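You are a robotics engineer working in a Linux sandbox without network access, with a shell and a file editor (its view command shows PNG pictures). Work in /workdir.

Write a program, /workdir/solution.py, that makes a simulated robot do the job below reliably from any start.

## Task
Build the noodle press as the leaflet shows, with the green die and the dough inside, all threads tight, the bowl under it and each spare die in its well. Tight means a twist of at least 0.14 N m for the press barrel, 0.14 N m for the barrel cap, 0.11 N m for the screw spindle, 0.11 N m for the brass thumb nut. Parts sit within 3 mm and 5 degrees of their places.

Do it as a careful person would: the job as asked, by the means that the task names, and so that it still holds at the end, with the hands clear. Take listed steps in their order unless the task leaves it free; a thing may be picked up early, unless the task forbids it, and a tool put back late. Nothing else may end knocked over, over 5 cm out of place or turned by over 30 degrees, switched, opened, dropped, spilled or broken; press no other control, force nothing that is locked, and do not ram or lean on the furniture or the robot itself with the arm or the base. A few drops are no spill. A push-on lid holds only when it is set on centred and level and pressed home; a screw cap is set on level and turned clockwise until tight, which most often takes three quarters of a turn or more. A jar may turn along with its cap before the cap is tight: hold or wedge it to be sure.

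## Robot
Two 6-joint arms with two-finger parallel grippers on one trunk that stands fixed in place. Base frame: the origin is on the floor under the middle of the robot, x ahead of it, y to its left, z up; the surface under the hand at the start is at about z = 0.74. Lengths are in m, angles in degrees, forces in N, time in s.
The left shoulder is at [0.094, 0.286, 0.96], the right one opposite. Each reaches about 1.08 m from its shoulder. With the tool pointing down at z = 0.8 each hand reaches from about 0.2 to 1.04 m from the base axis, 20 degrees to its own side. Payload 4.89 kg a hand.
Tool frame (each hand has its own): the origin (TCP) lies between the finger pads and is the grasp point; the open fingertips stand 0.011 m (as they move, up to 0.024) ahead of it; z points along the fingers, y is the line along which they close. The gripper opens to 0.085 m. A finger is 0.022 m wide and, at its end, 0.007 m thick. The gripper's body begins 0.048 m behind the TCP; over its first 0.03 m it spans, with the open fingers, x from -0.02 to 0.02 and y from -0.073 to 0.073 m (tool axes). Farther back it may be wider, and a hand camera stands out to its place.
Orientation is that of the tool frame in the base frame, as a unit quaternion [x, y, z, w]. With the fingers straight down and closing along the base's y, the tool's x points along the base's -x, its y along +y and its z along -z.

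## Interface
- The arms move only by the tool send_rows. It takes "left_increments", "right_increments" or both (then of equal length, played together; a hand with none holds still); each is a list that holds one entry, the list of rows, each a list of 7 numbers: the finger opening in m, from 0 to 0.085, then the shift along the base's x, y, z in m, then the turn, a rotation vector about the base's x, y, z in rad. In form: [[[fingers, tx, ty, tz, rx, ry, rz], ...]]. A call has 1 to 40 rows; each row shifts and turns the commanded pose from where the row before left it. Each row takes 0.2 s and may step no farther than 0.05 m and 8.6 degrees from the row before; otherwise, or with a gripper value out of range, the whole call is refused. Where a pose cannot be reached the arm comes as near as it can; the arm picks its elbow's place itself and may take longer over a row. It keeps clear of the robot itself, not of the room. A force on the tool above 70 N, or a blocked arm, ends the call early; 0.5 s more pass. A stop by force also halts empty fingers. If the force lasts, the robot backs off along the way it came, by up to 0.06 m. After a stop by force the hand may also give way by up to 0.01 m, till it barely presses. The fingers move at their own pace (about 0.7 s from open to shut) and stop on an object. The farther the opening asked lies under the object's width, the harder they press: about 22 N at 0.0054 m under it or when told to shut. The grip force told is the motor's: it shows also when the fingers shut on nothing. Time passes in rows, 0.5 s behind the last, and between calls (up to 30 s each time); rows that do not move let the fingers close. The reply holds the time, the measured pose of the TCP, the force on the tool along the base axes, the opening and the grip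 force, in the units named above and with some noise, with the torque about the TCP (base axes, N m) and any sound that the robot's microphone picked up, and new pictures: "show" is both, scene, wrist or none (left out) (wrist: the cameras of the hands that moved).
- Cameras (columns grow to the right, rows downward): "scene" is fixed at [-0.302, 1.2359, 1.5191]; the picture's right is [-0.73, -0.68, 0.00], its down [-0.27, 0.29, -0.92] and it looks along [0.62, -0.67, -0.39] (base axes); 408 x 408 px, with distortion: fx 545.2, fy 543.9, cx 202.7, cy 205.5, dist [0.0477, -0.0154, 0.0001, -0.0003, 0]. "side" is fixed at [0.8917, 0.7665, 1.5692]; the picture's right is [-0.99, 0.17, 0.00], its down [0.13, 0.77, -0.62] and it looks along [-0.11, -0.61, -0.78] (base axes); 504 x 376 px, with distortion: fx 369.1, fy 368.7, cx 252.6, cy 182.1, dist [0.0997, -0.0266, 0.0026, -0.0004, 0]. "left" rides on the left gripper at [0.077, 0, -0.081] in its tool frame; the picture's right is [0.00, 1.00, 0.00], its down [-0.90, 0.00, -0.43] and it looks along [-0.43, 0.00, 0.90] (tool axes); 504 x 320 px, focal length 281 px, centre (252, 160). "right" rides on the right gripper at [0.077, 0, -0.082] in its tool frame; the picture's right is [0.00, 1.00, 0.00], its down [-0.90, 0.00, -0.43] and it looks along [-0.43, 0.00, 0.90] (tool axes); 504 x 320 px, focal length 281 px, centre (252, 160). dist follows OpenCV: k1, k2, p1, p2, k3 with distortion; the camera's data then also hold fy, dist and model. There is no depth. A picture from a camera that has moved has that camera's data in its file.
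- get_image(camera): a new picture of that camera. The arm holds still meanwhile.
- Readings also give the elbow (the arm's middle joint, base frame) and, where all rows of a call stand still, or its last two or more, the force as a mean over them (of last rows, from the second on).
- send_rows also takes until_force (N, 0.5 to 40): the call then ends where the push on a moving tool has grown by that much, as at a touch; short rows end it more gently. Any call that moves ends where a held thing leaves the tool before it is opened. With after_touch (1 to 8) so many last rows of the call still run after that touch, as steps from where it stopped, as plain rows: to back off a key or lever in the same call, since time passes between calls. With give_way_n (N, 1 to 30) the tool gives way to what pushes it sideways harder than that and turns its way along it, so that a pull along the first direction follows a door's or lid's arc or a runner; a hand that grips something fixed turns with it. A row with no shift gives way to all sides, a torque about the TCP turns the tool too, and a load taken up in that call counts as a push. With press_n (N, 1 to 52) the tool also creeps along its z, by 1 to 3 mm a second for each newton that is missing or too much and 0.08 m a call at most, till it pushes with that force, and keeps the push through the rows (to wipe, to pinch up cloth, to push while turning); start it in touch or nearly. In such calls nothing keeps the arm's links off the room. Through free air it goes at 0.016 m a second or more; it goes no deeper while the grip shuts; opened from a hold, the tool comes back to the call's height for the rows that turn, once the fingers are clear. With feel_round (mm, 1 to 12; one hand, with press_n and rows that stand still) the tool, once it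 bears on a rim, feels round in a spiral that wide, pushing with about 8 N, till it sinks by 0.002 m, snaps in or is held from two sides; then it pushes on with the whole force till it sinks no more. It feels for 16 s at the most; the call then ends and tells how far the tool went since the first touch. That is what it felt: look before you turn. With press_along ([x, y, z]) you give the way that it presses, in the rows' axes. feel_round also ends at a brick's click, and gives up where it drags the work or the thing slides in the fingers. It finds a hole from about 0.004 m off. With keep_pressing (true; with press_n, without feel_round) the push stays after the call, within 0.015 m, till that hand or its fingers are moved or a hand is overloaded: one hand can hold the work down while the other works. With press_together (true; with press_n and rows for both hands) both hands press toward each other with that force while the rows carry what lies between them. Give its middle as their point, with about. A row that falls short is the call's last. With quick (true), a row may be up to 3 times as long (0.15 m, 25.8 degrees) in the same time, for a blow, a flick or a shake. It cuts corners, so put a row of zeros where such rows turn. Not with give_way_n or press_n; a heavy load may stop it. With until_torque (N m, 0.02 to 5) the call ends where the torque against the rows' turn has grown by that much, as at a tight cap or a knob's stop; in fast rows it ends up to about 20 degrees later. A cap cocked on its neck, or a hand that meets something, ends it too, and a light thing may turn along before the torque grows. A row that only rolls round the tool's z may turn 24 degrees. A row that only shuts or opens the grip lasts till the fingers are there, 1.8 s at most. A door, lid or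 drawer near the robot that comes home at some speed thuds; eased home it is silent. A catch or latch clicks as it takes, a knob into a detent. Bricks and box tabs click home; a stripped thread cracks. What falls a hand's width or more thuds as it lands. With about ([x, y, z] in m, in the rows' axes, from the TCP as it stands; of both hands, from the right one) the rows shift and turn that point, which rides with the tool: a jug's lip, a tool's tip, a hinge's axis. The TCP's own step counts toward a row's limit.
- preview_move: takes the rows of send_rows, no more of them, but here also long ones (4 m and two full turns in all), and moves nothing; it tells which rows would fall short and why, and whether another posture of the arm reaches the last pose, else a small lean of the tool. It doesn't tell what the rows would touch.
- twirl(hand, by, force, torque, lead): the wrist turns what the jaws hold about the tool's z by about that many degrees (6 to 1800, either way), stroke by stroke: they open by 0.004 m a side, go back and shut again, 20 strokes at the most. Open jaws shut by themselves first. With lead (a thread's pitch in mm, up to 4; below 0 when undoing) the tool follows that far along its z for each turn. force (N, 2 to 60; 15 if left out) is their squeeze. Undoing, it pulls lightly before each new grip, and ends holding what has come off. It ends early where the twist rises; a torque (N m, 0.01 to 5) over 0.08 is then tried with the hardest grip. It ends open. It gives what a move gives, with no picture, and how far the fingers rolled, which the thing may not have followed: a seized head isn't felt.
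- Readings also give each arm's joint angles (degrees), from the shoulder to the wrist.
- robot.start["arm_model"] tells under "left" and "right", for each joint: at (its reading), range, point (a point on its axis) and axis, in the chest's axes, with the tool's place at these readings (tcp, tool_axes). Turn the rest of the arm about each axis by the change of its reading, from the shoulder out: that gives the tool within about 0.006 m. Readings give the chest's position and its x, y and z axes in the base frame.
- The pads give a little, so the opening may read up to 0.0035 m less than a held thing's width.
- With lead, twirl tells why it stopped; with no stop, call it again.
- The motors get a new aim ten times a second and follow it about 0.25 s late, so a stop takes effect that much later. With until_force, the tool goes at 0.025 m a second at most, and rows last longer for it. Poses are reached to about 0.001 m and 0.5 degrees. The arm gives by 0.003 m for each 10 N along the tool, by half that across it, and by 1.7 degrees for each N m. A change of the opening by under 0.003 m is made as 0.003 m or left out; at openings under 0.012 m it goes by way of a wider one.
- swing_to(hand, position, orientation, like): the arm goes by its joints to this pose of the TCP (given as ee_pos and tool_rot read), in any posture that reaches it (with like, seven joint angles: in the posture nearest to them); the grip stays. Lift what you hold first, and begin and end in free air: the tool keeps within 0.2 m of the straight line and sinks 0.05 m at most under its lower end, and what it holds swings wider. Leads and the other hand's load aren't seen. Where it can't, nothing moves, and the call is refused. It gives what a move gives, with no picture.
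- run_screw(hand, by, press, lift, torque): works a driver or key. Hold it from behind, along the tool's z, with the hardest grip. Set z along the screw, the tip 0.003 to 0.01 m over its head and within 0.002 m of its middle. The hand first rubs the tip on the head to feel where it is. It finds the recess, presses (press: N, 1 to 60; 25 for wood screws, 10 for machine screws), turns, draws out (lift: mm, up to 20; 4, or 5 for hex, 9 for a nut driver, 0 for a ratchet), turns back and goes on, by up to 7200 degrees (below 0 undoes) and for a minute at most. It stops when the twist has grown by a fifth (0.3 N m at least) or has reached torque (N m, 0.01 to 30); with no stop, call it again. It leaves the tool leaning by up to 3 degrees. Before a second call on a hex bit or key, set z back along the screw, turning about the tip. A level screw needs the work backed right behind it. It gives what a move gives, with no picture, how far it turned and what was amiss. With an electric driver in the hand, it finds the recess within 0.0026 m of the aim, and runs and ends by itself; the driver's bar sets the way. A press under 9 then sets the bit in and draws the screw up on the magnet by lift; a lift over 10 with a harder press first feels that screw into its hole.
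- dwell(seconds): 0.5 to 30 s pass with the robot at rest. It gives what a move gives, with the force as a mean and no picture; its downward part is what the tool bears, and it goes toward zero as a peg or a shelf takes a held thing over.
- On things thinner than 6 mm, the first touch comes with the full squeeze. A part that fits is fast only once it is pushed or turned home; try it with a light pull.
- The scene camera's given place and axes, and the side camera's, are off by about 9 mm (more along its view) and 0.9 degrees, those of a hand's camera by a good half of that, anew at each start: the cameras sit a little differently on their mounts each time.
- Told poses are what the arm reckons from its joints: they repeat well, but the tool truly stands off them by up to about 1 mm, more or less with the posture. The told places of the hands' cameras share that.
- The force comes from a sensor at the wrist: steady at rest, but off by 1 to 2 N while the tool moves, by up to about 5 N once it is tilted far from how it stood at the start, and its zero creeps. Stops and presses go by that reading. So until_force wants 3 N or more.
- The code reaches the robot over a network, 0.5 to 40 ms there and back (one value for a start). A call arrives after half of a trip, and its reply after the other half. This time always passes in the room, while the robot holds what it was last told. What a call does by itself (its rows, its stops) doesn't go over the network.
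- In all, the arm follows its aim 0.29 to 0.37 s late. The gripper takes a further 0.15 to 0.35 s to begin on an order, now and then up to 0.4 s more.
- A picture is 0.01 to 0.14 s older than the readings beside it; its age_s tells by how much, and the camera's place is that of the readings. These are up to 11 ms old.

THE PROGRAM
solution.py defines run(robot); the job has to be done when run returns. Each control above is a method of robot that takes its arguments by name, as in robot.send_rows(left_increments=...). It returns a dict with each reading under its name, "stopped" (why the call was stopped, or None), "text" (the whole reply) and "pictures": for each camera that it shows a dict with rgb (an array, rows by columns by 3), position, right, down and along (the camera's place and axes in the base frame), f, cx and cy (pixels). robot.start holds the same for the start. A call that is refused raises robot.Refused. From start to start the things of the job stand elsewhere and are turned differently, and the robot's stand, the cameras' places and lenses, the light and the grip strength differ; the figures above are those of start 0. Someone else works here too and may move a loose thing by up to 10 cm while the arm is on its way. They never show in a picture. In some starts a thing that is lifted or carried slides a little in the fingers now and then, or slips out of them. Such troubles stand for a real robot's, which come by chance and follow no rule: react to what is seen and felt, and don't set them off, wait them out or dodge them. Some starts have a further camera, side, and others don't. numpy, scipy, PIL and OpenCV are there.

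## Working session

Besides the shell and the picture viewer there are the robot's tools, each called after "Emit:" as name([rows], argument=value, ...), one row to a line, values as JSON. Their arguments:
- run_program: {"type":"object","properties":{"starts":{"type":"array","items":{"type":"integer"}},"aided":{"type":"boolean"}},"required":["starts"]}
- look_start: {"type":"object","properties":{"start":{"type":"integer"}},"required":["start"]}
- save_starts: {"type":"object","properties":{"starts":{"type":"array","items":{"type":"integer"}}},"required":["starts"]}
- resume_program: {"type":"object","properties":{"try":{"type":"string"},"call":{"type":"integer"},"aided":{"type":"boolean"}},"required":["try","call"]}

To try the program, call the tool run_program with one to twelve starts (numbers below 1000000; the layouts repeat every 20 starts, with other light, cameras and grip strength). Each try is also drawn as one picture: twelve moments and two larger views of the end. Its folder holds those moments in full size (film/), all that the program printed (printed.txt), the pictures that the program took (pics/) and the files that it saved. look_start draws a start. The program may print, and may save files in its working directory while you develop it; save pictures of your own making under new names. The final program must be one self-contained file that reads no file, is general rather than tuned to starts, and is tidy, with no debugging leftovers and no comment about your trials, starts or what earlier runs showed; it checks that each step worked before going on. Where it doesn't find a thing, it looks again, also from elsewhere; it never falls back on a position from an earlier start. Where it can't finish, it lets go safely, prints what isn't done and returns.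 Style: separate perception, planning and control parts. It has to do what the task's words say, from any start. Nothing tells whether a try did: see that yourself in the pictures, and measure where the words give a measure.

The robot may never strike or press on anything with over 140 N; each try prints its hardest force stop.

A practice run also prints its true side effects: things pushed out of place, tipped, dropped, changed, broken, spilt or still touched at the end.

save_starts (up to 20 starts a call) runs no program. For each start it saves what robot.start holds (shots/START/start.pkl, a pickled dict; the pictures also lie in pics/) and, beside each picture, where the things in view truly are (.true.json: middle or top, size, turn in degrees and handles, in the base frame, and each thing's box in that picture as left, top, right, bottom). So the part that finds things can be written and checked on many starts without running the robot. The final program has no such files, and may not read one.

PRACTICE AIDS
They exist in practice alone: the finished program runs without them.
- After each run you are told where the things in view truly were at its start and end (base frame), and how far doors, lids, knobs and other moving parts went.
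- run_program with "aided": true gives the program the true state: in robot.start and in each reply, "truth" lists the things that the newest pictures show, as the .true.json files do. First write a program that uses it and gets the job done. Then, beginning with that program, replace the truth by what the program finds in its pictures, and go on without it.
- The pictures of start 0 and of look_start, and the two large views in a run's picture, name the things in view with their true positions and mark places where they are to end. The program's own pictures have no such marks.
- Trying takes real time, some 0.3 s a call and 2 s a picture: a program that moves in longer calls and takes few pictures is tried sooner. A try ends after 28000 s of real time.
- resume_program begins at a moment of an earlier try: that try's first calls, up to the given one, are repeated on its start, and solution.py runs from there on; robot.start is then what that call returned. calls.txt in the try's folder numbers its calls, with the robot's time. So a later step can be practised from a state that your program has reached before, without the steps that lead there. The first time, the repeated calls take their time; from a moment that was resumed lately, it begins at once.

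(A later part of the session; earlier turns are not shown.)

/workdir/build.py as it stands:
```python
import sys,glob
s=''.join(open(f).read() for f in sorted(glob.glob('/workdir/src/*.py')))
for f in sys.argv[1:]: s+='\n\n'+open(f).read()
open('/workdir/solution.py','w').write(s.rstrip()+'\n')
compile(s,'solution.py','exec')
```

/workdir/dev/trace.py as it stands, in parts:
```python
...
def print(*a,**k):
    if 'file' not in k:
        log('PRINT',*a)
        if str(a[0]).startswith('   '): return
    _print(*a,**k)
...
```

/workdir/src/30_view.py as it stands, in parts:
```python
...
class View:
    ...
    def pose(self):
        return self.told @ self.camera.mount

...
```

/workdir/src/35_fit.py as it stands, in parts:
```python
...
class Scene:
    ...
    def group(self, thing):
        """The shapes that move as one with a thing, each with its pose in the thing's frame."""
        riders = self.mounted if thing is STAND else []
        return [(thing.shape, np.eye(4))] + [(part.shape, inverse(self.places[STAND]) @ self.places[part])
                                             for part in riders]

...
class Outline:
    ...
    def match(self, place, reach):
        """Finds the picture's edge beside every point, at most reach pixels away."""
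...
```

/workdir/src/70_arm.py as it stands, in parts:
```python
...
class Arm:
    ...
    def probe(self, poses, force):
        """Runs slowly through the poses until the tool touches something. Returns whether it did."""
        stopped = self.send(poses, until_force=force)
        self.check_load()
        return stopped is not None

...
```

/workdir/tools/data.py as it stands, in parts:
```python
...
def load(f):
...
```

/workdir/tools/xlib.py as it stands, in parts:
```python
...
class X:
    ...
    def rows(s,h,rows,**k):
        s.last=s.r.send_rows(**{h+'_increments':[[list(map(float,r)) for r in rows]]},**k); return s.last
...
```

```bash
cd /workdir && head -30 runs/020_start121/log.txt | cut -c1-220; echo; head -12 runs/017_start110/log.txt | cut -c1-220; head -12 runs/020_start121/calls.txt | cut -c1-250; diff <(sed -n '/^class Arm:/,/^class Arms/p' runs/017_start110/solution.py) <(sed -n '/^class Arm:/,/^class Arms/p' runs/020_start121/solution.py)
```

```text
[1] send_rows left {} 5 [512.5 348.2 307.9] F [0.3 0.2 0.1] open 85.3 0.0 
[2] send_rows right {} 5 [ 535.  -166.5  336.8] F [-0.1  0.1 -0.1] open 85.3 0.1 
[3] send_rows right {} 13 [ 350.6 -550.   300.6] F [0.1 0.1 0.5] open 85.3 0.0 
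[4] send_rows left {} 9 [473.  119.7 311.9] F [ 1.   0.4 -0.1] open 85.3 0.1 
[5] pic left
[6] send_rows left {} 11 [473.3 440.6 312.3] F [ 0.3 -0.9 -0.6] open 85.3 0.0 
[7] pic left
[8] send_rows left {} 9 [733.2 440.  312. ] F [ 0.1 -0.9 -0.7] open 85.3 0.0 
[9] pic left
[10] send_rows left {} 10 [733.2 129.7 312.2] F [ 0.8  0.2 -0.1] open 85.3 0.1 
[11] pic left
[12] send_rows left {} 26 [864.9 142.2 307.3] F [-1.3  0.4  0.9] open 85.3 0.0 
[13] pic left
[14] send_rows left {} 10 [859.  427.2 307.3] F [-0.5  0.1  0.6] open 85.3 0.0 
[15] pic left
[16] send_rows left {} 28 [349.7 549.1 301.9] F [ 0.2 -0.3  0.1] open 85.3 0.2 
[17] send_rows right {} 13 [ 473.9 -119.7  312.3] F [ 0.7 -0.9  0.4] open 85.3 0.0 
[18] pic right
[19] send_rows right {} 11 [ 473.  -440.7  312.4] F [ 1.  -0.9  0.7] open 85.3 0.0 
[20] pic right
[21] send_rows right {} 9 [ 733.1 -440.4  312.3] F [ 0.7 -0.8  0.5] open 85.3 0.1 
[22] pic right
[23] send_rows right {} 10 [ 733.2 -130.1  312.3] F [ 0.2 -0.8  0.5] open 85.3 0.1 
[24] pic right
[25] send_rows right {} 26 [ 865.2 -142.3  307.8] F [-1.6  1.3  0.2] open 85.3 0.1 
[26] pic right
[27] send_rows right {} 10 [ 859.7 -427.3  307.6] F [-1.2  1.4  0. ] open 85.3 0.0 
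[28] pic right
[28]    search stand score 0.77 [665.3  60.1 742.5] err[-9.7  1.1  2.5] tilt 0/0
[28]    find_leaflet 0.94

[1] send_rows left {} 5 [595.2 442.6 259.4] F [-0.1  0.   0. ] open 85.3 0.0 
[2] send_rows right {} 5 [ 582.6 -158.8  275.7] F [-0.2  0.  -0.1] open 85.3 0.0 
[3] send_rows right {} 14 [ 349.3 -550.2  299.6] F [-0.1  0.  -1.2] open 85.3 0.1 
[4] send_rows left {} 11 [473.5 120.1 311.7] F [ 0.7  1.  -0.5] open 85.3 0.1 
[5] pic left
[6] send_rows left {} 11 [473.1 440.7 311.5] F [ 0.7 -0.5 -0.1] open 85.3 0.0 
[7] pic left
[8] send_rows left {} 9 [733.5 440.4 311.1] F [ 0.1  0.4 -0.4] open 85.3 0.1 
[9] pic left
[10] send_rows left {} 10 [733.4 130.4 311. ] F [ 0.7  0.5 -0.4] open 85.3 0.0 
[11] pic left
[12] send_rows left {} 26 [864.7 142.3 306.6] F [-1.9 -0.6  0.3] open 85.3 0.1 
1 1.7 s send_rows
2 3.4 s send_rows
3 6.7 s send_rows
4 9.1 s send_rows
5 9.1 s get_image
6 12.0 s send_rows
7 12.0 s get_image
8 14.5 s send_rows
9 14.5 s get_image
10 17.2 s send_rows
11 17.2 s get_image
12 23.1 s send_rows
36,37c36,38
<     def holds(self, width):
<         return abs(self.opening - width) < 2.4 * MM and self.squeeze > 0.5
---
>     def holds(self, thing, grip):
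>         """Whether the fingers stand as they should on this thing. Only a picture tells that of a soft one."""
>         return bool(thing.squash) or (abs(self.opening - grip.width) < 2.4 * MM and self.squeeze > 3)
40c41
<         if self.load and not self.holds(self.grip.width):
---
>         if self.load and not self.holds(self.load.thing, self.grip):
83,91c84,85
<         self.send([self.aim] * 5)
< 
<     def close_gently(self, width, least):
<         """Closes on a soft thing in small steps, each from a wider opening, until the squeeze is just enough."""
<         for opening in width - np.arange(1.5, 4.1, 0.5) * MM:
<             self.set_jaws(opening)
<             if self.squeeze >= least:
<                 return
<             self.set_jaws(width + 4 * MM)
---
>         if self.send([self.aim] * 5):
>             self.send([self.aim] * 5)
```

```bash
cd /workdir && for s in 020_start120 020_start121 020_start124 020_start125 020_start129 017_start110; do echo == $s; grep -E "send_rows (left|right) \{\} [0-9]+ \[ ?3(4[5-9]|5[0-5])\.[0-9 ] +-?5[45][0-9]" runs/$s/log.txt | awk '{printf "%s %s %s%s %s %s; ", $1,substr($3,1,1),$6,$7,$8,$9}'; echo; done; sed -n 31,76p runs/020_start121/log.txt | grep send_rows | cut -c1-120
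```

```text
== 020_start120
[3] r [349.6 -550.2 300.8]; [16] l [349.9549.2 301.9] F; [43] r [349.9 -550.3 302.; [70] l [351.7547.1 304.5] F; [181] r [350. -549.3 300.; [205] l [349.7550. 299.3] F; [219] r [349.9 -549.6 300.1]; 
== 020_start121
[3] r [350.6 -550. 300.6]; [16] l [349.7549.1 301.9] F; [43] r [350.4 -549.6 302.6]; [58] l [351.549.1 303.1] F; [117] r [350.2 -549.1 304.1]; 
== 020_start124
[3] r [350. -549.9 300.; [16] l [350.1549.1 301.2] F; [43] r [350.3 -549.6 301.4]; [58] l [348.5549.4 302.4] F; [105] r [347.1 -548. 296.4]; [127] l [349.8550.6 299.6] F; [156] r [349.3 -549.4 299.2]; [185] l [349.5550.5 300.5] F; [262] r [351.2 -550.7 300.3]; 
== 020_start125
[3] r [350.1 -549.5 300.; [16] l [349.7548.4 301.8] F; [43] r [348.5 -550.8 301.8]; [58] l [349.8548.5 302.3] F; [119] r [350.3 -549.2 300.5]; [141] l [349.7549.9 299.9] F; [156] r [350. -549.7 299.9]; [301] l [349.7549. 301.4] F; 
== 020_start129
[3] r [350.1 -550.2 299.8]; [16] l [350.548.9 302. ]; [43] r [349. -551. 301.6]; [58] l [349.8549. 302.4] F; [101] r [350.3 -550.1 299.6]; [127] l [349.2548.6 300.3] F; [143] r [350.2 -549.4 300.1]; [174] l [349.7549.1 299.3] F; [193] r [350. -548.8 301.3]; [243] l [348.9550.8 299.5] F; 
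== 017_start110
[3] r [349.3 -550.2 299.6]; [16] l [349.9549.2 301.2] F; [43] r [349.4 -550.6 301.8]; [58] l [350.2548.8 301.7] F; [102] r [349.8 -551. 300.1]; [135] l [350.549.4 300.8] F; [150] r [350. -548.5 299.7]; [326] l [349.6549.9 300.8] F; 
[29] send_rows right {} 15 [626.3  48.  211.6] F [-1.   0.9  0.1] open 85.3 0.0 
[31] send_rows right {} 6 [664.4  79.1 161.4] F [ 0.  -0.5  0.8] open 85.3 0.0 
[33] send_rows right {} 15 [664.7  79.9 161.4] F [-0.5  0.   0.8] open 85.3 0.1 
[35] send_rows right {} 12 [603.1  28.6 181.8] F [-0.8  1.5 -0.1] open 85.3 0.0 
[37] send_rows right {} 12 [664.5  79.2 161.4] F [-0.6 -0.3  0.4] open 85.3 0.0 
[39] send_rows right {} 9 [611.3  34.4 221.6] F [0. 0. 0.] open 85.3 0.1 
[41] send_rows right {} 9 [665.6  79.6 161.5] F [ 0.  -0.3  0.7] open 85.3 0.0 
[43] send_rows right {} 24 [ 350.4 -549.6  302.6] F [ 0.3 -0.1  0.3] open 85.3 0.1 
[44] send_rows left {} 21 [630.8 102.4 212.9] F [-1.8 -0.3  0.5] open 85.3 0.0 
[46] send_rows left {} 6 [674.3  78.3 163.3] F [-0.1  0.7 -0.3] open 85.3 0.0 
[48] send_rows left {} 15 [674.3  78.3 162.9] F [0.  0.6 0.5] open 85.3 0.0 
[50] send_rows left {} 12 [604.9 117.7 183.4] F [0.7 0.2 0.4] open 85.3 0.2 
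[52] send_rows left {} 12 [674.5  79.  162.9] F [-0.6  0.5 -0.4] open 85.3 0.1 
[54] send_rows left {} 9 [613.9 112.  223.1] F [-0.1  0.3 -0.4] open 85.3 0.1 
[56] send_rows left {} 9 [674.2  78.5 163.5] F [ 0.6 -0.2 -0.5] open 85.3 0.1 
```

```bash
cd /workdir && cat > dev/e10.py <<'E'
def run(robot):
    np.set_printoptions(precision=2,suppress=True,linewidth=200)
    def P(r): return np.array(r['left_ee_pos'])*1e3, Rotation.from_quat(r['left_tool_rot'])
    last=P(robot.start)
    def go(tag,rows):
        nonlocal last
        r=robot.send_rows(left_increments=[rows]); p=P(r); rows=np.array(rows)
        print(tag,'asked',rows[:,1:4].sum(0)*1e3,np.degrees(rows[:,4:].sum(0)),'got',p[0]-last[0],np.degrees((p[1]*last[1].inv()).as_rotvec())); last=p
    z=[.085,0,0,0,0,0,0]
    go('still',[z]*2)
    go('a',[[.085,.00014,-.00104,.00044,0,0,0]]*39+[z])
    go('b',[[.085,-.00046,.00004,-.00144,0,0,0]]*39+[z])
    go('c',[[.085,0,0,0,.0014,-.00044,.0054]]*39+[z])
    go('d',[[.085,0,0,0,-.0014,.00044,-.0054]]*39+[z])
    for k in range(3):
        go('e',[[.085,-.02,0,0,0,0,.1]]*10+[z])
        go('f',[[.085,.02,0,0,0,0,-.1]]*10+[z])
    for k in range(2):
        go('g',[[.085,0,0,.03,0,0,0]]*3+[[.085,0,-.04,0,0,0,0]]*5+[[.085,0,0,-.03,0,0,0]]*3+[z])
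        go('h',[[.085,0,0,.03,0,0,0]]*3+[[.085,0,.04,0,0,0,0]]*5+[[.085,0,0,-.03,0,0,0]]*3+[z])
    for k in range(3):
        go('i',[[.085,.0003,.0003,.0003,0,0,0],z])
E
python3 build.py dev/e10.py
```

```text
(no output)
```

Emit:
run_program(starts=[110], aided=true)

```text
start 110: the program ran to its end; ended at 70 s after 18 calls; force stops 0; side effects: none; picture: runs/021_start110/film.png
truly, at the start (base frame, m): noodle press stand middle [0.694, 0.009, 0.79], turned -98.0 degrees; enamel bowl middle [0.448, 0.287, 0.762], turned 17.0 degrees; green noodle die middle [0.336, -0.277, 0.746], turned -178.0 degrees; white noodle die middle [0.538, -0.059, 0.746], turned -110.0 degrees; orange noodle die middle [0.678, -0.322, 0.746], turned 68.0 degrees; blue noodle die middle [0.405, -0.068, 0.746], turned 162.0 degrees; rice dough middle [0.64, 0.426, 0.761], turned -7.0 degrees; brass piston middle [0.508, 0.132, 0.754], turned 145.0 degrees; red hand wheel middle [0.531, -0.412, 0.746], turned 104.0 degrees; press barrel middle [0.613, 0.25, 0.767], turned 17.0 degrees; barrel cap middle [0.728, 0.215, 0.754], turned -61.0 degrees; screw spindle middle [0.532, 0.004, 0.752], turned 157.0 degrees; brass thumb nut middle [0.409, 0.071, 0.749], turned -80.0 degrees; spindle holder middle [0.535, -0.19, 0.755], turned -90.0 degrees; green saucer middle [0.67, 0.35, 0.743], turned -90.0 degrees; leaflet middle [0.944, -0.24, 0.873], turned -87.0 degrees
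truly, at the end (base frame, m): noodle press stand middle [0.694, 0.009, 0.79], turned -98.0 degrees; enamel bowl middle [0.448, 0.287, 0.762], turned 17.0 degrees; green noodle die middle [0.336, -0.277, 0.746], turned -178.0 degrees; white noodle die middle [0.538, -0.059, 0.746], turned -110.0 degrees; orange noodle die middle [0.678, -0.322, 0.746], turned 68.0 degrees; blue noodle die middle [0.405, -0.068, 0.746], turned 162.0 degrees; rice dough middle [0.64, 0.426, 0.761], turned -7.0 degrees; brass piston middle [0.508, 0.132, 0.754], turned 145.0 degrees; red hand wheel middle [0.531, -0.412, 0.746], turned 104.0 degrees; press barrel middle [0.613, 0.25, 0.767], turned 17.0 degrees; barrel cap middle [0.728, 0.215, 0.754], turned -61.0 degrees; screw spindle middle [0.532, 0.004, 0.752], turned 157.0 degrees; brass thumb nut middle [0.409, 0.071, 0.749], turned -80.0 degrees; green saucer middle [0.67, 0.35, 0.743], turned -90.0 degrees; spindle holder middle [0.535, -0.19, 0.755], turned -90.0 degrees; leaflet middle [0.944, -0.24, 0.873], turned -87.0 degrees
still asked [0. 0. 0.] [0. 0. 0.] got [0. 0. 0.] [0. 0. 0.]
a asked [  5.46 -40.56  17.16] [0. 0. 0.] got [  4.1 -38.9  15.5] [0. 0. 0.]
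b asked [-17.94   1.56 -56.16] [0. 0. 0.] got [-19.3  -0.4 -54.3] [0. 0. 0.]
c asked [0. 0. 0.] [ 3.13 -0.98 12.07] got [-0.8  0.2 -0.3] [ 3.1  -1.15 12.17]
d asked [0. 0. 0.] [ -3.13   0.98 -12.07] got [0.3 0.2 0.3] [ -2.85   0.94 -11.95]
e asked [-200.    0.    0.] [ 0.   0.  57.3] got [-199.7   -0.2    0. ] [-0.2  -0.02 56.9 ]
f asked [200.   0.   0.] [  0.    0.  -57.3] got [199.8   0.2  -0.7] [ -0.06   0.01 -57.13]
e asked [-200.    0.    0.] [ 0.   0.  57.3] got [-199.6   -0.3    0.3] [-0.18  0.1  57.23]
f asked [200.   0.   0.] [  0.    0.  -57.3] got [199.6   0.2  -0.1] [  0.22   0.06 -57.23]
e asked [-200.    0.    0.] [ 0.   0.  57.3] got [-200.2    0.1    0.2] [ 0.01 -0.18 57.33]
f asked [200.   0.   0.] [  0.    0.  -57.3] got [199.9   0.1  -0.5] [  0.09   0.23 -57.22]
g asked [   0. -200.    0.] [0. 0. 0.] got [   0.6 -200.5    0.9] [ 0.   -0.    0.11]
h asked [  0. 200.   0.] [0. 0. 0.] got [ -1.  200.3  -0.1] [-0.    0.   -0.11]
g asked [   0. -200.    0.] [0. 0. 0.] got [   1.3 -200.4   -0.3] [ 0.   -0.    0.11]
h asked [  0. 200.   0.] [0. 0. 0.] got [ -0.5 200.8   0. ] [-0.    0.   -0.11]
i asked [0.3 0.3 0.3] [0. 0. 0.] got [-0.1  0.  -0.1] [ 0.   -0.    0.11]
i asked [0.3 0.3 0.3] [0. 0. 0.] got [0.1 0.  1.3] [0. 0. 0.]
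i asked [0.3 0.3 0.3] [0. 0. 0.] got [ 0.9  0.6 -0.3] [0. 0. 0.]
```

```bash
cd /workdir; cat > tools/brief.py <<'E'
import sys,re
# usage: brief.py log [from_call] [to_call]
f=sys.argv[1]; a=int(sys.argv[2]) if len(sys.argv)>2 else 0; b=int(sys.argv[3]) if len(sys.argv)>3 else 9999
cur=''
for l in open(f):
    m=re.match(r'\[(\d+)\]',l)
    n=int(m.group(1)) if m else a
    if '>> insist' in l: cur=l.split('insist ')[1].split(' t=')[0]
    if not a<=n<=b: continue
    l=l.rstrip().replace('send_rows ','').replace('the force on the tool changed by as much as was asked','TOUCH').replace('until_force','uf').replace('(right hand)','').replace('(left hand)','')
    l=re.sub(r'; the commanded pose.*','',l); l=re.sub(r'\s+',' ',l)
    if 'locate' in l and cur not in l and 'stand' not in l and 'holder' not in l: continue
    if ' pic ' in l: continue
    print(l[:190])
E
for s in 120 123 124 125 126 127 128 129; do echo == $s; python3 tools/brief.py runs/020_start$s/log.txt 58 | grep -B1 -E "outline_gap" | grep -v "^--" | paste - - | awk '{$2="";print}' | cut -c1-170 | head -12; done
```

```text
== 120
[126]  orange die sup 0.84 seen 0.63 moved [-0.4 -0.7 0.7] 2.1° err[ 0.3 -0.4 0.5] tilt 2/1 [126] outline_gap 0.63
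[140]  blue die sup 0.82 seen 0.66 moved [-1.2 0.3 0.1] 1.8° err[ 0.3 -0.3 -0.5] tilt 2/0 [140] outline_gap 2.88
[142]  blue die sup 0.82 seen 0.67 moved [-0.3 -0.3 0.5] 2.8° err[ 0.1 0.1 -0.6] tilt 3/5 [142] outline_gap 0.34
[156]  white die sup 0.81 seen 0.64 moved [-1. -0.2 1.7] 3.5° err[-0.3 -0.1 1.3] tilt 3/0 [156] outline_gap 1.82
[162]  white die sup 0.74 seen 0.67 moved [ 1.8 0.3 -2. ] 3.0° err[ 1.8 -0.1 -0.2] tilt 3/4 [162] outline_gap 0.76
[175]  white die sup 0.81 seen 0.64 moved [-1.1 -0.6 2.1] 3.4° err[-0. 0. 1.3] tilt 3/0 [175] outline_gap 0.40
[192]  bowl sup 0.73 seen 0.63 moved [-0.1 0.3 -0.8] 1.4° err[ 1.3 -0.4 -0.3] tilt 1/1 [192] outline_gap 0.91
[214]  green die sup 0.82 seen 0.66 moved [ 0.2 -0.3 0.5] 3.3° err[ 1.3 -0.2 0.4] tilt 3/0 [214] outline_gap 1.97
[228]  green die sup 0.74 seen 0.62 moved [-0.4 0.3 1.9] 3.5° err[-0.7 0.1 1.9] tilt 3/0 [228] outline_gap 1.44
[242]  barrel sup 0.64 seen 0.77 moved [-0.7 0.2 1.4] 1.0° err[-0.7 -0.2 -0.1] tilt 1/0 [242] outline_gap 2.46
[255]  barrel sup 0.69 seen 0.76 moved [ 0.7 -0.4 -0.9] 0.5° err[-0.5 -0.3 -0.8] tilt 1/0 [255] outline_gap 0.28
[270]  dough sup 0.64 seen 0.43 moved [ 3. -0.1 -3.9] 4.6° err[ 2.4 -0.6 -4.4] tilt 5/0 [270] outline_gap 1.93
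== 123
== 124
[67]  orange die sup 0.73 seen 0.80 moved [-2.1 0.5 -1.4] 17.5° err[-0.7 -0. -1.5] tilt 17/0 [67] outline_gap 7.05
[69]  orange die sup 0.76 seen 0.81 moved [ 0.9 -1.3 0.1] 0.2° err[ 0.9 -0.8 -1.9] tilt 0/20 [69] outline_gap 0.90
[84]  blue die sup 0.72 seen 0.64 moved [-1.3 -1.1 1.9] 3.7° err[ 0.3 -0.2 2. ] tilt 4/0 [84] outline_gap 0.48
[98]  white die sup 0.82 seen 0.62 moved [-1.4 0.3 1.7] 3.2° err[-0.4 0.3 1.9] tilt 3/0 [98] outline_gap 1.84
[114]  bowl sup 0.78 seen 0.67 moved [-1.2 -0. -1.5] 0.1° err[ 0.6 -1.9 0. ] tilt 0/1 [114] outline_gap 1.52
[137]  green die sup 0.83 seen 0.64 moved [-1.1 0.2 0.7] 3.0° err[ 0.4 -0.7 0.5] tilt 3/0 [137] outline_gap 0.19
[150]  green die sup 0.79 seen 0.66 moved [-0.3 -0. 0.6] 3.1° err[0.6 0.1 0.4] tilt 3/0 [150] outline_gap 0.23
[165]  barrel sup 0.86 seen 0.62 moved [ 1.2 -0.5 -0.4] 0.2° err[ 0.5 -0.2 -0.2] tilt 0/1 [165] outline_gap 1.58
[178]  barrel sup 0.72 seen 0.76 moved [-0.2 -0.2 -0.8] 0.8° err[ 1.3 -0.7 -0.5] tilt 1/0 [178] outline_gap 1.31
== 125
[67]  orange die sup 0.73 seen 0.73 moved [-0.3 -0.2 0.2] 1.8° err[-1.1 -0.3 0.4] tilt 2/0 [67] outline_gap 0.28
[81]  blue die sup 0.74 seen 0.67 moved [-0.7 0.4 0.2] 2.3° err[-0.7 0.3 0.1] tilt 2/0 [81] outline_gap 2.65
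[95]  white die sup 0.78 seen 0.66 moved [-0.6 0.2 1.2] 3.3° err[-1.1 0.8 1.5] tilt 3/0 [95] outline_gap 1.74
[110]  white die sup 0.81 seen 0.63 moved [-1. -0.1 2.2] 3.8° err[-1.5 0.1 1.9] tilt 4/0 [110] outline_gap 2.16
[112]  white die sup 0.80 seen 0.62 moved [-1.4 -0. 1.6] 1.0° err[-1.9 -0. 2.6] tilt 1/5 [112] outline_gap 0.31
[128]  bowl sup 0.72 seen 0.66 moved [ 0.6 0.8 -2.3] 0.4° err[ 2.3 -0.2 -1.9] tilt 0/1 [128] outline_gap 1.05
[150]  green die sup 0.70 seen 0.67 moved [0. 0.2 0.3] 2.4° err[0. 0.2 0.3] tilt 3/0 [150] outline_gap 0.17
[165]  barrel sup 0.60 seen 0.66 moved [ 4.9 1.5 -3.1] 4.5° err[ 5.9 2. -4.1] tilt 4/0 [165] outline_gap 1.17
[178]  barrel sup 0.71 seen 0.77 moved [-0.1 0.8 -0.6] 0.6° err[ 0.6 1.5 -0.4] tilt 1/0 [178] outline_gap 0.74
[194]  dough sup 0.56 seen 0.22 moved [ 2.4 1.4 -2.1] 8.2° err[ 2.8 1.7 -1.8] tilt 8/0 [194] outline_gap 0.29
[209]  dough sup 0.48 seen 0.53 moved [-7.8 2.1 2.5] 8.9° err[-3.9 0.8 2.3] tilt 9/0 [209] outline_gap 4.62
[255]  dough sup 0.51 seen 0.56 moved [-5.8 1.8 -2.4] 9.5° err[ 0.6 -0.1 -2.6] tilt 10/0 [255] outline_gap 2.20
== 126
[76]  orange die sup 0.78 seen 0.64 moved [-0.5 -1. 0.4] 1.2° err[-0.4 -0.5 0.6] tilt 1/0 [76] outline_gap 0.46
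[95]  blue die sup 0.74 seen 0.68 moved [-1.1 0.8 0.3] 1.3° err[0. 0.9 0.1] tilt 1/1 [95] outline_gap 2.99
[97]  blue die sup 0.79 seen 0.69 moved [ 2. -1. -2.1] 0.2° err[0.4 0.8 0.5] tilt 0/2 [97] outline_gap 0.45
== 127
[67]  orange die sup 0.68 seen 0.67 moved [-1.6 -0.6 1.1] 3.1° err[-0.7 -0.5 1.2] tilt 3/0 [67] outline_gap 1.50
[81]  blue die sup 0.77 seen 0.67 moved [-0.6 -0.3 1.4] 3.3° err[ 0.6 -0.5 1.3] tilt 3/0 [81] outline_gap 0.33
[95]  white die sup 0.85 seen 0.66 moved [-0.6 -0.2 -0.1] 1.6° err[-0.1 -0. -0.1] tilt 2/0 [95] outline_gap 2.24
[110]  bowl sup 0.74 seen 0.66 moved [ 1.4 -0.8 -2.4] 0.2° err[ 0.4 0.6 -1.4] tilt 0/1 [110] outline_gap 0.99
[132]  green die sup 0.79 seen 0.64 moved [-0.9 -0.1 1.1] 3.0° err[0. 0.4 0.8] tilt 3/1 [132] outline_gap 0.27
[147]  barrel sup 0.51 seen 0.74 moved [ 0.5 -0.7 -1. ] 0.4° err[-0.2 -1.2 -1.4] tilt 96/97 [147] outline_gap 5.17
[149]  barrel sup 0.48 seen 0.74 moved [-2.7 -1.2 -5. ] 2.0° err[ 0.1 -1.5 -0.7] tilt 94/96 [149] outline_gap 0.63
[154]  barrel sup 0.49 seen 0.73 moved [-2.6 -1.1 -4.8] 2.1° err[ 0.5 -1.6 -0.7] tilt 95/96 [154] outline_gap 0.78
[159]  barrel sup 0.47 seen 0.71 moved [-4. -1.3 -5.1] 3.8° err[-0.9 -1. -1.2] tilt 93/96 [159] outline_gap 2.86
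[164]  barrel sup 0.50 seen 0.72 moved [-3.2 -1.5 -5.4] 1.0° err[-1.1 -1.2 -0.8] tilt 96/98 [164] outline_gap 2.87
[169]  barrel sup 0.58 seen 0.72 moved [-0.3 -1.5 -4.3] 0.2° err[ 0. -1.1 0.6] tilt 97/97 [169] outline_gap 3.86
[174]  barrel sup 0.59 seen 0.72 moved [-2.3 -1.5 -5.3] 1.7° err[ 0.6 -2. 0.5] tilt 95/95 [174] outline_gap 0.47
== 128
[67]  orange die sup 0.76 seen 0.73 moved [-0.4 -1.1 -0.5] 2.1° err[ 0.5 0.1 -0. ] tilt 2/0 [67] outline_gap 2.90
[69]  orange die sup 0.67 seen 0.82 moved [ 0.5 0. -3.1] 15.5° err[ 0.1 -0.5 -1.7] tilt 16/3 [69] outline_gap 5.11
[71]  orange die sup 0.65 seen 0.83 moved [ 1.4 -1.5 -2.9] 2.9° err[-0.1 0.2 -3.6] tilt 3/19 [71] outline_gap 1.67
[77]  orange die sup 0.66 seen 0.80 moved [ 0.8 -1.2 -1.2] 2.7° err[-0.1 -0.3 -2.7] tilt 3/20 [77] outline_gap 1.15
[82]  orange die sup 0.70 seen 0.81 moved [ 0.7 -1.1 -1.8] 2.8° err[ 0.2 0. -2.9] tilt 3/20 [82] outline_gap 0.75
[87]  orange die sup 0.67 seen 0.81 moved [ 0.4 -0.9 -1.3] 2.1° err[ 0.2 -0.1 -3.2] tilt 2/20 [87] outline_gap 0.45
[92]  orange die sup 0.71 seen 0.82 moved [ 0.5 -0.8 -1.4] 2.2° err[ 0.5 0.2 -3.2] tilt 2/20 [92] outline_gap 0.47
[97]  orange die sup 0.70 seen 0.81 moved [ 0.2 -0.7 -1.4] 2.2° err[-0.2 0.2 -3.4] tilt 2/20 [97] outline_gap 0.54
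[102]  orange die sup 0.71 seen 0.81 moved [ 0.4 -0.8 -1.5] 2.2° err[-0.1 0.1 -3.3] tilt 2/20 [102] outline_gap 0.37
[107]  orange die sup 0.70 seen 0.82 moved [ 0.7 -0.9 -1.4] 2.7° err[ 0. -0.1 -3.3] tilt 3/20 [107] outline_gap 0.68
== 129
[67]  orange die sup 0.83 seen 0.75 moved [ 0.1 -0.2 -0.2] 1.5° err[-0.2 -1.5 0.1] tilt 2/0 [67] outline_gap 0.85
[81]  blue die sup 0.75 seen 0.71 moved [ 0.9 -0.6 -0.8] 1.8° err[-0.1 -1.2 -0.4] tilt 2/0 [81] outline_gap 0.48
[95]  white die sup 0.84 seen 0.70 moved [-0.5 -0.1 -0. ] 1.7° err[ 0. -0.9 0.2] tilt 2/0 [95] outline_gap 0.26
[110]  bowl sup 0.69 seen 0.63 moved [ 0.6 -0.7 -3.5] 0.3° err[ 1.1 0. -2.6] tilt 0/1 [110] outline_gap 2.36
[112]  bowl sup 0.68 seen 0.62 moved [ 0. -0.2 -1.9] 0.8° err[ 1.9 -0.7 -3. ] tilt 1/1 [112] outline_gap 0.58
[136]  green die sup 0.71 seen 0.76 moved [ 1.1 -0.5 -1.3] 2.4° err[ 0.8 -1.2 -0.9] tilt 3/0 [136] outline_gap 0.52
[152]  barrel sup 0.66 seen 0.71 moved [-0.1 -0.3 3.5] 1.7° err[-0.4 -0.8 1.6] tilt 2/1 [152] outline_gap 3.00
[154]  barrel sup 0.67 seen 0.71 moved [-0.2 -0.3 -0.3] 0.8° err[-0.2 -1. 1.9] tilt 1/3 [154] outline_gap 0.49
[167]  barrel sup 0.67 seen 0.74 moved [ 0.1 -0.8 0.3] 1.4° err[-1. -0.7 0.5] tilt 1/1 [167] outline_gap 1.32
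[183]  dough sup 0.48 seen 0.90 moved [-6.6 -4.3 -8.2] 10.1° err[-6.7 -5.6 -7.7] tilt 10/0 [183] outline_gap 24.84
[185]  dough sup 0.44 seen 1.00 moved [-7.6 -3.9 -7.1] 3.9° err[-18.4 -10.7 -11.8] tilt 4/3 [185] outline_gap 20.00
```

```bash
cd /workdir && cat > tools/slides.py <<'E'
import pickle,sys,glob,numpy as np
np.set_printoptions(precision=1,suppress=True,linewidth=200)
for d in sys.argv[1:]:
    R=pickle.load(open(d+'/rec.pkl','rb')); out=[]
    for i,r in enumerate(R):
        if r['load']:
            n=r['load'][0]; p=R[i-1]
            if n in r['truth'] and n in p['truth']:
                def loc(q): t=q['tool']; return t[:3,:3].T@(np.array(q['truth'][n]['centre'])-t[:3,3])*1e3
                dl=loc(r)-loc(p)
                if np.abs(dl).max()>1.7: out.append(f"[{r['call']}] {n} {dl} tilt {p['truth'][n]['tilt']}->{r['truth'][n]['tilt']} open {p['opening']*1e3:.1f}->{r['opening']*1e3:.1f}")
    print(d,sum(bool(r['load']) for r in R),'carried pics'); print('\n'.join('   '+o for o in out))
E
python3 tools/slides.py runs/020_start12*; python3 - <<'E'
import pickle
R=pickle.load(open('/workdir/runs/020_start120/rec.pkl','rb'))
print(R[40]['truth'])
E
```

```text
runs/020_start120 26 carried pics

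runs/020_start121 0 carried pics

runs/020_start122 8 carried pics

runs/020_start123 0 carried pics

runs/020_start124 13 carried pics

runs/020_start125 32 carried pics

runs/020_start126 3 carried pics

runs/020_start127 14 carried pics

runs/020_start128 10 carried pics

runs/020_start129 13 carried pics

{'stand': {'name': 'noodle press stand', 'centre': [0.796, 0.075, 0.79], 'size': [0.27, 0.19, 0.1], 'yaw': -93.0, 'tilt': 0, 'foot_top_z': [0.74, 0.84]}, 'bowl': {'name': 'enamel bowl', 'centre': [0.629, 0.3, 0.762], 'size': [0.111, 0.111, 0.044], 'yaw': 79.0, 'tilt': 0, 'foot_top_z': [0.74, 0.784]}, 'green die': {'name': 'green noodle die', 'centre': [0.876, -0.244, 0.746], 'size': [0.042, 0.042, 0.012], 'yaw': -134.0, 'tilt': 0, 'foot_top_z': [0.74, 0.752]}, 'white die': {'name': 'white noodle die', 'centre': [0.888, -0.166, 0.746], 'size': [0.042, 0.042, 0.012], 'yaw': -67.0, 'tilt': 0, 'foot_top_z': [0.74, 0.752]}, 'orange die': {'name': 'orange noodle die', 'centre': [0.794, -0.306, 0.746], 'size': [0.042, 0.042, 0.012], 'yaw': 126.0, 'tilt': 0, 'foot_top_z': [0.74, 0.752]}, 'blue die': {'name': 'blue noodle die', 'centre': [0.584, -0.095, 0.746], 'size': [0.042, 0.042, 0.012], 'yaw': 77.0, 'tilt': 0, 'foot_top_z': [0.74, 0.752]}, 'dough': {'name': 'rice dough', 'centre': [0.892, 0.263, 0.761], 'size': [0.035, 0.034, 0.042], 'yaw': 29.0, 'tilt': 0, 'foot_top_z': [0.74, 0.782]}, 'piston': {'name': 'brass piston', 'centre': [0.954, 0.395, 0.754], 'size': [0.037, 0.037, 0.028], 'yaw': 16.0, 'tilt': 0, 'foot_top_z': [0.74, 0.768]}, 'wheel': {'name': 'red hand wheel', 'centre': [0.61, -0.263, 0.746], 'size': [0.09, 0.09, 0.012], 'yaw': -163.0, 'tilt': 0, 'foot_top_z': [0.74, 0.752]}, 'barrel': {'name': 'press barrel', 'centre': [0.984, 0.213, 0.767], 'size': [0.06,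 0.06, 0.092], 'yaw': 138.0, 'tilt': 97, 'foot_top_z': [0.732, 0.802]}, 'cap': {'name': 'barrel cap', 'centre': [0.756, 0.519, 0.754], 'size': [0.058, 0.058, 0.028], 'yaw': 171.0, 'tilt': 0, 'foot_top_z': [0.74, 0.768]}, 'spindle': {'name': 'screw spindle', 'centre': [0.829, -0.416, 0.752], 'size': [0.028, 0.028, 0.092], 'yaw': -52.0, 'tilt': 82, 'foot_top_z': [0.729, 0.776]}, 'thumb nut': {'name': 'brass thumb nut', 'centre': [0.594, 0.075, 0.749], 'size': [0.026, 0.026, 0.018], 'yaw': 170.0, 'tilt': 0, 'foot_top_z': [0.74, 0.758]}, 'spindle holder': {'name': 'spindle holder', 'centre': [0.685, -0.14, 0.755], 'size': [0.07, 0.07, 0.03], 'yaw': -90.0, 'tilt': 0, 'foot_top_z': [0.74, 0.77]}, 'leaflet': {'name': 'leaflet', 'centre': [1.046, -0.145, 0.873], 'size': [0.42, 0.193, 0.265], 'yaw': -85.0, 'tilt': 0, 'foot_top_z': [0.74, 1.005]}}
```

```bash
cd /workdir && python3 tools/brief.py runs/020_start126/log.txt 86 104; echo; grep -n -B3 "fell short" runs/020_start12[056]/log.txt | cut -c1-200 | head -30; python3 tools/brief.py runs/020_start120/log.txt 156 162
```

```text
[86] right {} 18 [ 348.6 -550. 299.5] F [ 1.1 0.2 -0.8] open 53.0 0.0
[87] left {} 18 [511.8 134.6 91.2] F [0.7 0.2 0. ] open 53.0 0.0
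[88] locate blue die sup 0.78 seen 1.00 moved [ 0.3 0.6 -0. ] 0.0° err[ 1. 0.2 -0. ] tilt 0/0
[89] left {} 6 [511.9 135.8 60.5] F [0.6 0. 0.8] open 53.0 0.0
[90] left {'uf': 5.0} 10 [512.2 135.8 31.3] F [0.4 0.1 0.7] open 53.0 0.0
[91] left {} 5 [512.2 135.7 31.4] F [0.4 0.1 0.5] open 42.2 32.8
[92] locate blue die sup 0.72 seen 0.77 moved [ 2. 0.5 -2.1] 0.2° err[ 3.1 1.2 -2.2] tilt 0/0
[93] left {} 6 [512.4 135.4 51.1] F [ 0.6 -0.1 -0.1] open 42.2 32.8
[93] >> hover_over t=238
[94] left {} 28 [ 783.3 -114.9 68.2] F [0.9 0. 0.6] open 41.5 32.6
[95] locate stand sup 0.68 seen 0.35 moved [0.7 0.7 0.1] 0.2° err[0.4 0.7 0.1] tilt 0/0
[95] locate blue die sup 0.74 seen 0.68 moved [-1.1 0.8 0.3] 1.3° err[0. 0.9 0.1] tilt 1/1
[95] outline_gap 2.99
[96] left {} 4 [ 787.8 -115.5 65.5] F [0.4 0.2 0.1] open 41.5 33.1
[97] locate stand sup 0.67 seen 0.34 moved [0.3 0.1 0. ] 0.0° err[0.7 0.7 0.1] tilt 0/0
[97] locate blue die sup 0.79 seen 0.69 moved [ 2. -1. -2.1] 0.2° err[0.4 0.8 0.5] tilt 0/2
[97] outline_gap 0.45
[98] left {} 2 [ 788.6 -116. 65.7] F [0.9 0.2 0.1] open 41.5 32.1
[99] left {'uf': 3.0} 18 [ 788.5 -116.2 52. ] F [1. 0.2 1.1] open 41.5 32.3 stopped in row 13 : TOUCH
[100] left {'press_n': 6, 'feel_round': 4, 'press_along': [0, 0, -1]} 3 [ 790.5 -115.4 56. ] F [1.3 0. 0.8] open 0.0 25.2 stopped in row 3 : the held thing left the tool
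[100] PRINT blue die: the blue die left the fingers
[100] >> recover t=255
[101] left {} 5 [ 790.6 -115.3 56.2] F [ 0.8 -0.2 0.5] open 52.7 0.1
[102] left {} 7 [ 791.5 -116.2 105.3] F [0.6 0. 0. ] open 52.7 0.0
[102] >> take blue die t=257
[102] >> find blue die t=257
[103] left {} 28 [777.7 -81. 253.9] F [-0.6 1. 0.3] open 52.7 0.0
[104] search blue die score 0.00

runs/020_start120/log.txt-294-[180] >> take bowl  t=379
runs/020_start120/log.txt-295-[181] send_rows right {} 21 [ 350.  -549.3  300. ] F [ 0.2  1.2 -0.6] open 53.2 0.0 
runs/020_start120/log.txt-296-[182] send_rows left {} 12 [612.6 360.3 116.4] F [-0.3  0.8 -0.2] open 20.4 0.0 
runs/020_start120/log.txt:297:[182] PRINT bowl: the left arm fell short: None
--
runs/020_start125/log.txt-157-[98] >> let_go  t=262
runs/020_start125/log.txt-158-[99] send_rows right {} 5 [695.4  -9.4  45.3] F [-0.1 -0.3 -0.9] open 53.3 0.1 
runs/020_start125/log.txt-159-[100] send_rows right {} 8 [690.6 -16.6 102.1] F [ 0.1 -0.1 -0.7] open 53.3 0.0 
runs/020_start125/log.txt:160:[100] PRINT white die: the right arm fell short: None
--
runs/020_start125/log.txt-395-[226] pic left
runs/020_start125/log.txt-396-[226]    locate dough sup 0.42 seen 0.43 moved [ 6.1 -1.6 -9.1] 1.2° err[ 9.  -2.1 -9.1] tilt 1/0
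runs/020_start125/log.txt-397-[227] send_rows left {} 6 [572.  161.1  70.8] F [ 0.2 -0.4 -0.6] open 29.5 1.7 stopped in row 6 (left hand): the held thing left the tool; the commanded pose is now the m
runs/020_start125/log.txt:398:[227] PRINT dough: the left arm fell short: stopped in row 6 (left hand): the held thing left the tool; the commanded pose is now the measured one
--
runs/020_start126/log.txt-395-[300] send_rows left {} 10 [731.6 129.4 316.9] F [0.2 1.3 0.2] open 52.7 0.1 
runs/020_start126/log.txt-396-[301] pic left
runs/020_start126/log.txt-397-[302] send_rows left {} 26 [864.  141.7 312.2] F [-0.1 -0.3  1.4] open 52.7 0.0 
runs/020_start126/log.txt:398:[302] PRINT blue die: the left arm fell short: None
--
runs/020_start126/log.txt-411-[310] pic right
runs/020_start126/log.txt-412-[310]    search blue die score 0.00 
runs/020_start126/log.txt-413-[311] send_rows right {} 9 [769.  -88.2 256.4] F [ 1.5 -0.2  0.4] open 53.0 0.2 
runs/020_start126/log.txt:414:[311] PRINT blue die: the right arm fell short: None
[156] locate stand sup 0.68 seen 0.20 moved [-0.2 0.4 0. ] 0.1° err[ 0.3 -0.1 0. ] tilt 0/0
[156] locate white die sup 0.81 seen 0.64 moved [-1. -0.2 1.7] 3.5° err[-0.3 -0.1 1.3] tilt 3/0
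[156] outline_gap 1.82
[157] right {} 4 [729.2 -19.6 62.1] F [-0.2 1. -0.5] open 41.6 41.6
[158] right {'uf': 3.0} 17 [729.4 -19.5 46.6] F [-0.1 0.9 0.3] open 41.6 41.4 stopped in row 14 : TOUCH
[159] right {'press_n': 6, 'feel_round': 4, 'press_along': [0, 0, -1]} 3 [728.3 -21.4 46.3] F [0.3 2.6 0.5] open 41.6 41.1 stopped in row 3 : it sank and bears again, or is held from two sid
[159] PRINT white die: the white die does not go in
[159] >> recover t=335
[160] right {} 5 [728.3 -21.5 66.1] F [-0.2 0.7 -1.3] open 41.6 41.3
[160] >> put_down t=337
[160] >> hover_over t=337
[161] right {} 20 [578.4 -40.9 52.1] F [-0.3 0.5 -0.5] open 41.6 41.5
[162] locate white die sup 0.74 seen 0.67 moved [ 1.8 0.3 -2. ] 3.0° err[ 1.8 -0.1 -0.2] tilt 3/4
[162] outline_gap 0.76
 File "solution.py", line 2007, in run
 try: _run(Spy(robot))
 ~~~~^^^^^^^^^^^^
 File "solution.py", line 1935, in run
 job.build()
 ~~~~~~~~~^^
 File "solution.py", line 1873, in build
 self.insist(step)
 ~~~~~~~~~~~^^^^^^
 File "solution.py", line 1994, in g
 return f(self,*a,**k)
 File "solution.py", line 1880, in insist
 self.confirm(step)
 ~~~~~~~~~~~~^^^^^^
 File "solution.py", line 1994, in g
 return f(self,*a,**k)
 File "solution.py", line 1892, in confirm
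 arm.travel(arm.space.vantage(scene.on_stand(step.at, 181)[:3, 3], 0.13, arm.opening))
 ~~~~~~~~~~^^^^^^^^^^^^^^^^^^^^^^^^^^^^^^^^^^^^^^^^^^^^^^^^^^^^^^^^^^^^^^^^^^^^^^^^^^^
 File "solution.py", line 1422, in travel
 route = self.space.route(self.aim, goal, width, self.load)
 File "solution.py", line 1086, in route
 ends = [float(self.gaps(tool[None], opening, load=load).min()) for tool in (start, goal)]
 ~~~~^^^^^^
TypeError: 'NoneType' object is not subscriptable
```

```bash
cd /workdir && python3 tools/brief.py runs/020_start124/log.txt 186 235
```

```text
[186] right {} 26 [491.7 296.9 110.1] F [ 1.1 -1. 0.2] open 45.3 0.1
[187] locate dough sup 0.62 seen 1.00 moved [-0.5 0.8 -0. ] 0.0° err[ 1.6 -0.1 -0. ] tilt 0/0
[188] right {} 6 [491.7 297.6 80.2] F [ 0.8 -0.6 -0.1] open 45.3 0.0
[189] right {'uf': 5.0} 10 [491.5 297.7 50.6] F [ 0.3 -1. 0.2] open 45.3 0.2
[190] right {} 5 [491.5 297.7 50.8] F [ 0.3 -0.6 1.1] open 30.8 1.9
[191] locate dough sup 0.37 seen 0.47 moved [-2.4 -2.3 2.7] 8.2° err[-2.3 -1.9 2.6] tilt 8/0
[192] right {} 5 [491.6 297.7 50.8] F [ 0.1 -1. -0.1] open 46.0 0.0
[192] PRINT dough: the fingers missed the dough
[192] >> recover t=573
[193] right {} 8 [491.5 297.6 110.7] F [ 0.4 -0.9 -0.9] open 46.0 0.0
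[193] >> take dough t=574
[194] right {} 2 [491.5 297.6 110.4] F [ 0.3 -1. -0.9] open 46.0 0.1
[195] locate dough sup 0.66 seen 1.00 moved [-0.1 -0.6 0. ] 0.0° err[ 0.6 -0.8 -0. ] tilt 0/0
[196] right {} 6 [491.3 296.6 80.6] F [ 1.1 -1.4 0.4] open 46.0 0.1
[197] right {'uf': 5.0} 10 [491.5 297.1 51.1] F [ 0.7 -1.3 -0.5] open 46.0 0.0
[198] right {} 5 [491.5 297.1 51.5] F [ 0.7 -1.1 -0.7] open 29.7 3.2
[199] locate dough sup 0.46 seen 0.40 moved [ 3.4 3.4 -5.4] 4.6° err[ 3.4 4.1 -5.4] tilt 5/0
[200] right {} 6 [491.5 297. 70.3] F [ 0.7 -1.1 -0.8] open 29.7 2.7
[200] >> hover_over t=583
[201] right {} 32 [ 752.8 -124.4 246. ] F [ 0.2 -0.2 -0.5] open 29.7 3.0
[202] locate stand sup 0.70 seen 0.52 moved [ 0.2 1.6 -0. ] 0.3° err[1.5 0.4 0. ] tilt 0/0
[202] locate dough sup 0.40 seen 0.51 moved [-6.2 -6. 6.5] 14.3° err[-5.9 -5.8 6. ] tilt 14/0
[202] PRINT dough: the dough is not where it was in the fingers
[202] >> recover t=592
[203] locate dough sup 0.45 seen 0.52 moved [-6.5 -6.4 6.9] 14.4° err[-6.2 -6.2 6.3] tilt 14/0
[204] right {} 4 [ 752.8 -124.3 265.9] F [ 0.5 -1.3 -1. ] open 29.7 2.6
[204] >> put_down t=594
[204] >> hover_over t=594
[205] right {} 24 [601. 181.5 77.3] F [-0.1 -0.1 -0.7] open 29.7 2.6
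[206] locate dough sup 0.31 seen 0.42 moved [ 3.8 3.8 -6.9] 5.2° err[ 4.4 3.9 -7.1] tilt 5/0
[206] PRINT dough: the dough is not where it was in the fingers
[206] >> recover t=602
[207] locate dough sup 0.36 seen 0.42 moved [ 3.8 3.7 -6.3] 4.8° err[ 4.3 3.8 -6.5] tilt 5/0
[208] right {} 5 [601. 181.5 77.3] F [ 0. -0.2 0. ] open 45.5 0.0
[209] right {} 9 [600.5 181.2 137.4] F [ 1.5 -1. 0.1] open 45.5 0.0
[209] >> take dough t=606
[209] >> find dough t=606
[210] right {} 17 [580. 208.8 254.4] F [ 1. 0.2 -0.7] open 45.5 0.0
[211] search dough score 0.84 [601.5 180.7 740. ] err[ 1.5 -0.3 0. ] tilt 0/0
[212] right {} 17 [601.5 181.2 110.8] F [-0.5 -0.6 0.2] open 45.5 0.1
[213] locate dough sup 0.64 seen 1.00 moved [-0.6 -0.2 0. ] 0.0° err[ 1. -0.5 0. ] tilt 0/0
[214] right {} 6 [601.6 181.2 80.6] F [ 0.8 -0.4 -0.3] open 45.5 0.0
[215] right {'uf': 5.0} 10 [601.6 180.9 50.8] F [ 1.1 -0.9 -0.1] open 45.5 0.2
[216] right {} 5 [601.6 180.9 51.2] F [ 1.3 -0.7 0.9] open 31.3 1.5
[217] locate dough sup 0.29 seen 0.49 moved [-2.2 -2.3 1.4] 9.5° err[-2.2 -1.8 1.5] tilt 10/0
[218] right {} 5 [601.6 180.9 51.2] F [ 1. -0.7 -0.1] open 46.0 0.0
[218] PRINT dough: the fingers missed the dough
[218] >> recover t=620
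[219] right {} 9 [601.6 181.3 110.4] F [ 0.3 -1. -0.6] open 46.0 0.0
[219] >> take dough t=622
[220] right {} 2 [601.7 181.3 110.3] F [ 0.3 -1.2 -0.7] open 46.0 0.1
[221] locate dough sup 0.67 seen 1.00 moved [ 0.7 -0.8 0. ] 0.0° err[ 0.7 -0.3 0. ] tilt 0/0
[222] right {} 6 [602.3 180.5 80.9] F [ 0.2 -0.8 0.7] open 46.0 0.1
[223] right {'uf': 5.0} 10 [602.5 181.1 51.3] F [ 1.2 -1.3 0. ] open 46.0 0.1
[224] right {} 5 [602.3 180.8 51.1] F [ 0.1 -0.9 0.6] open 30.4 0.1 stopped in row 5 : the held thing left the tool
[225] right {} 5 [602.4 180.9 51.2] F [ 0.3 -0.9 0.5] open 30.4 0.1
[226] locate dough sup 0.29 seen 0.48 moved [-1.5 -1.6 0.9] 9.3° err[-2.2 -1.6 0.9] tilt 9/0
[227] right {} 5 [602.4 180.8 51.2] F [-0.1 -1. 0.6] open 45.5 0.2
[227] PRINT dough: the fingers missed the dough
[227] >> recover t=631
[228] right {} 9 [602.3 180.6 110.8] F [ 0.1 -1.2 -0.9] open 45.5 0.0
[228] >> take dough t=633
[229] right {} 2 [601.9 179.7 109.6] F [ 0.4 -1.7 -0.9] open 45.5 0.0
[230] locate dough sup 0.47 seen 1.00 moved [-0.1 1.1 -0. ] 0.0° err[-0.4 0.8 0. ] tilt 0/0
[230] >> find dough t=635
[231] right {} 17 [580.8 207.1 254.3] F [ 0.7 -0.2 -0.5] open 45.5 0.1
[232] search dough score 0.75 [603.2 179.8 740. ] err[ 1.2 -0.2 -0. ] tilt 0/0
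[233] right {} 17 [602.9 179.6 109.9] F [ 0.6 -0.2 -0.2] open 45.5 0.0
[234] locate dough sup 0.49 seen 1.00 moved [-2. 1.1 0. ] 0.0° err[-0.8 0.8 -0. ] tilt 0/0
[234] >> find dough t=642
[235] right {} 17 [582. 206.6 254. ] F [ 0.7 0.4 -1. ] open 45.5 0.1
```

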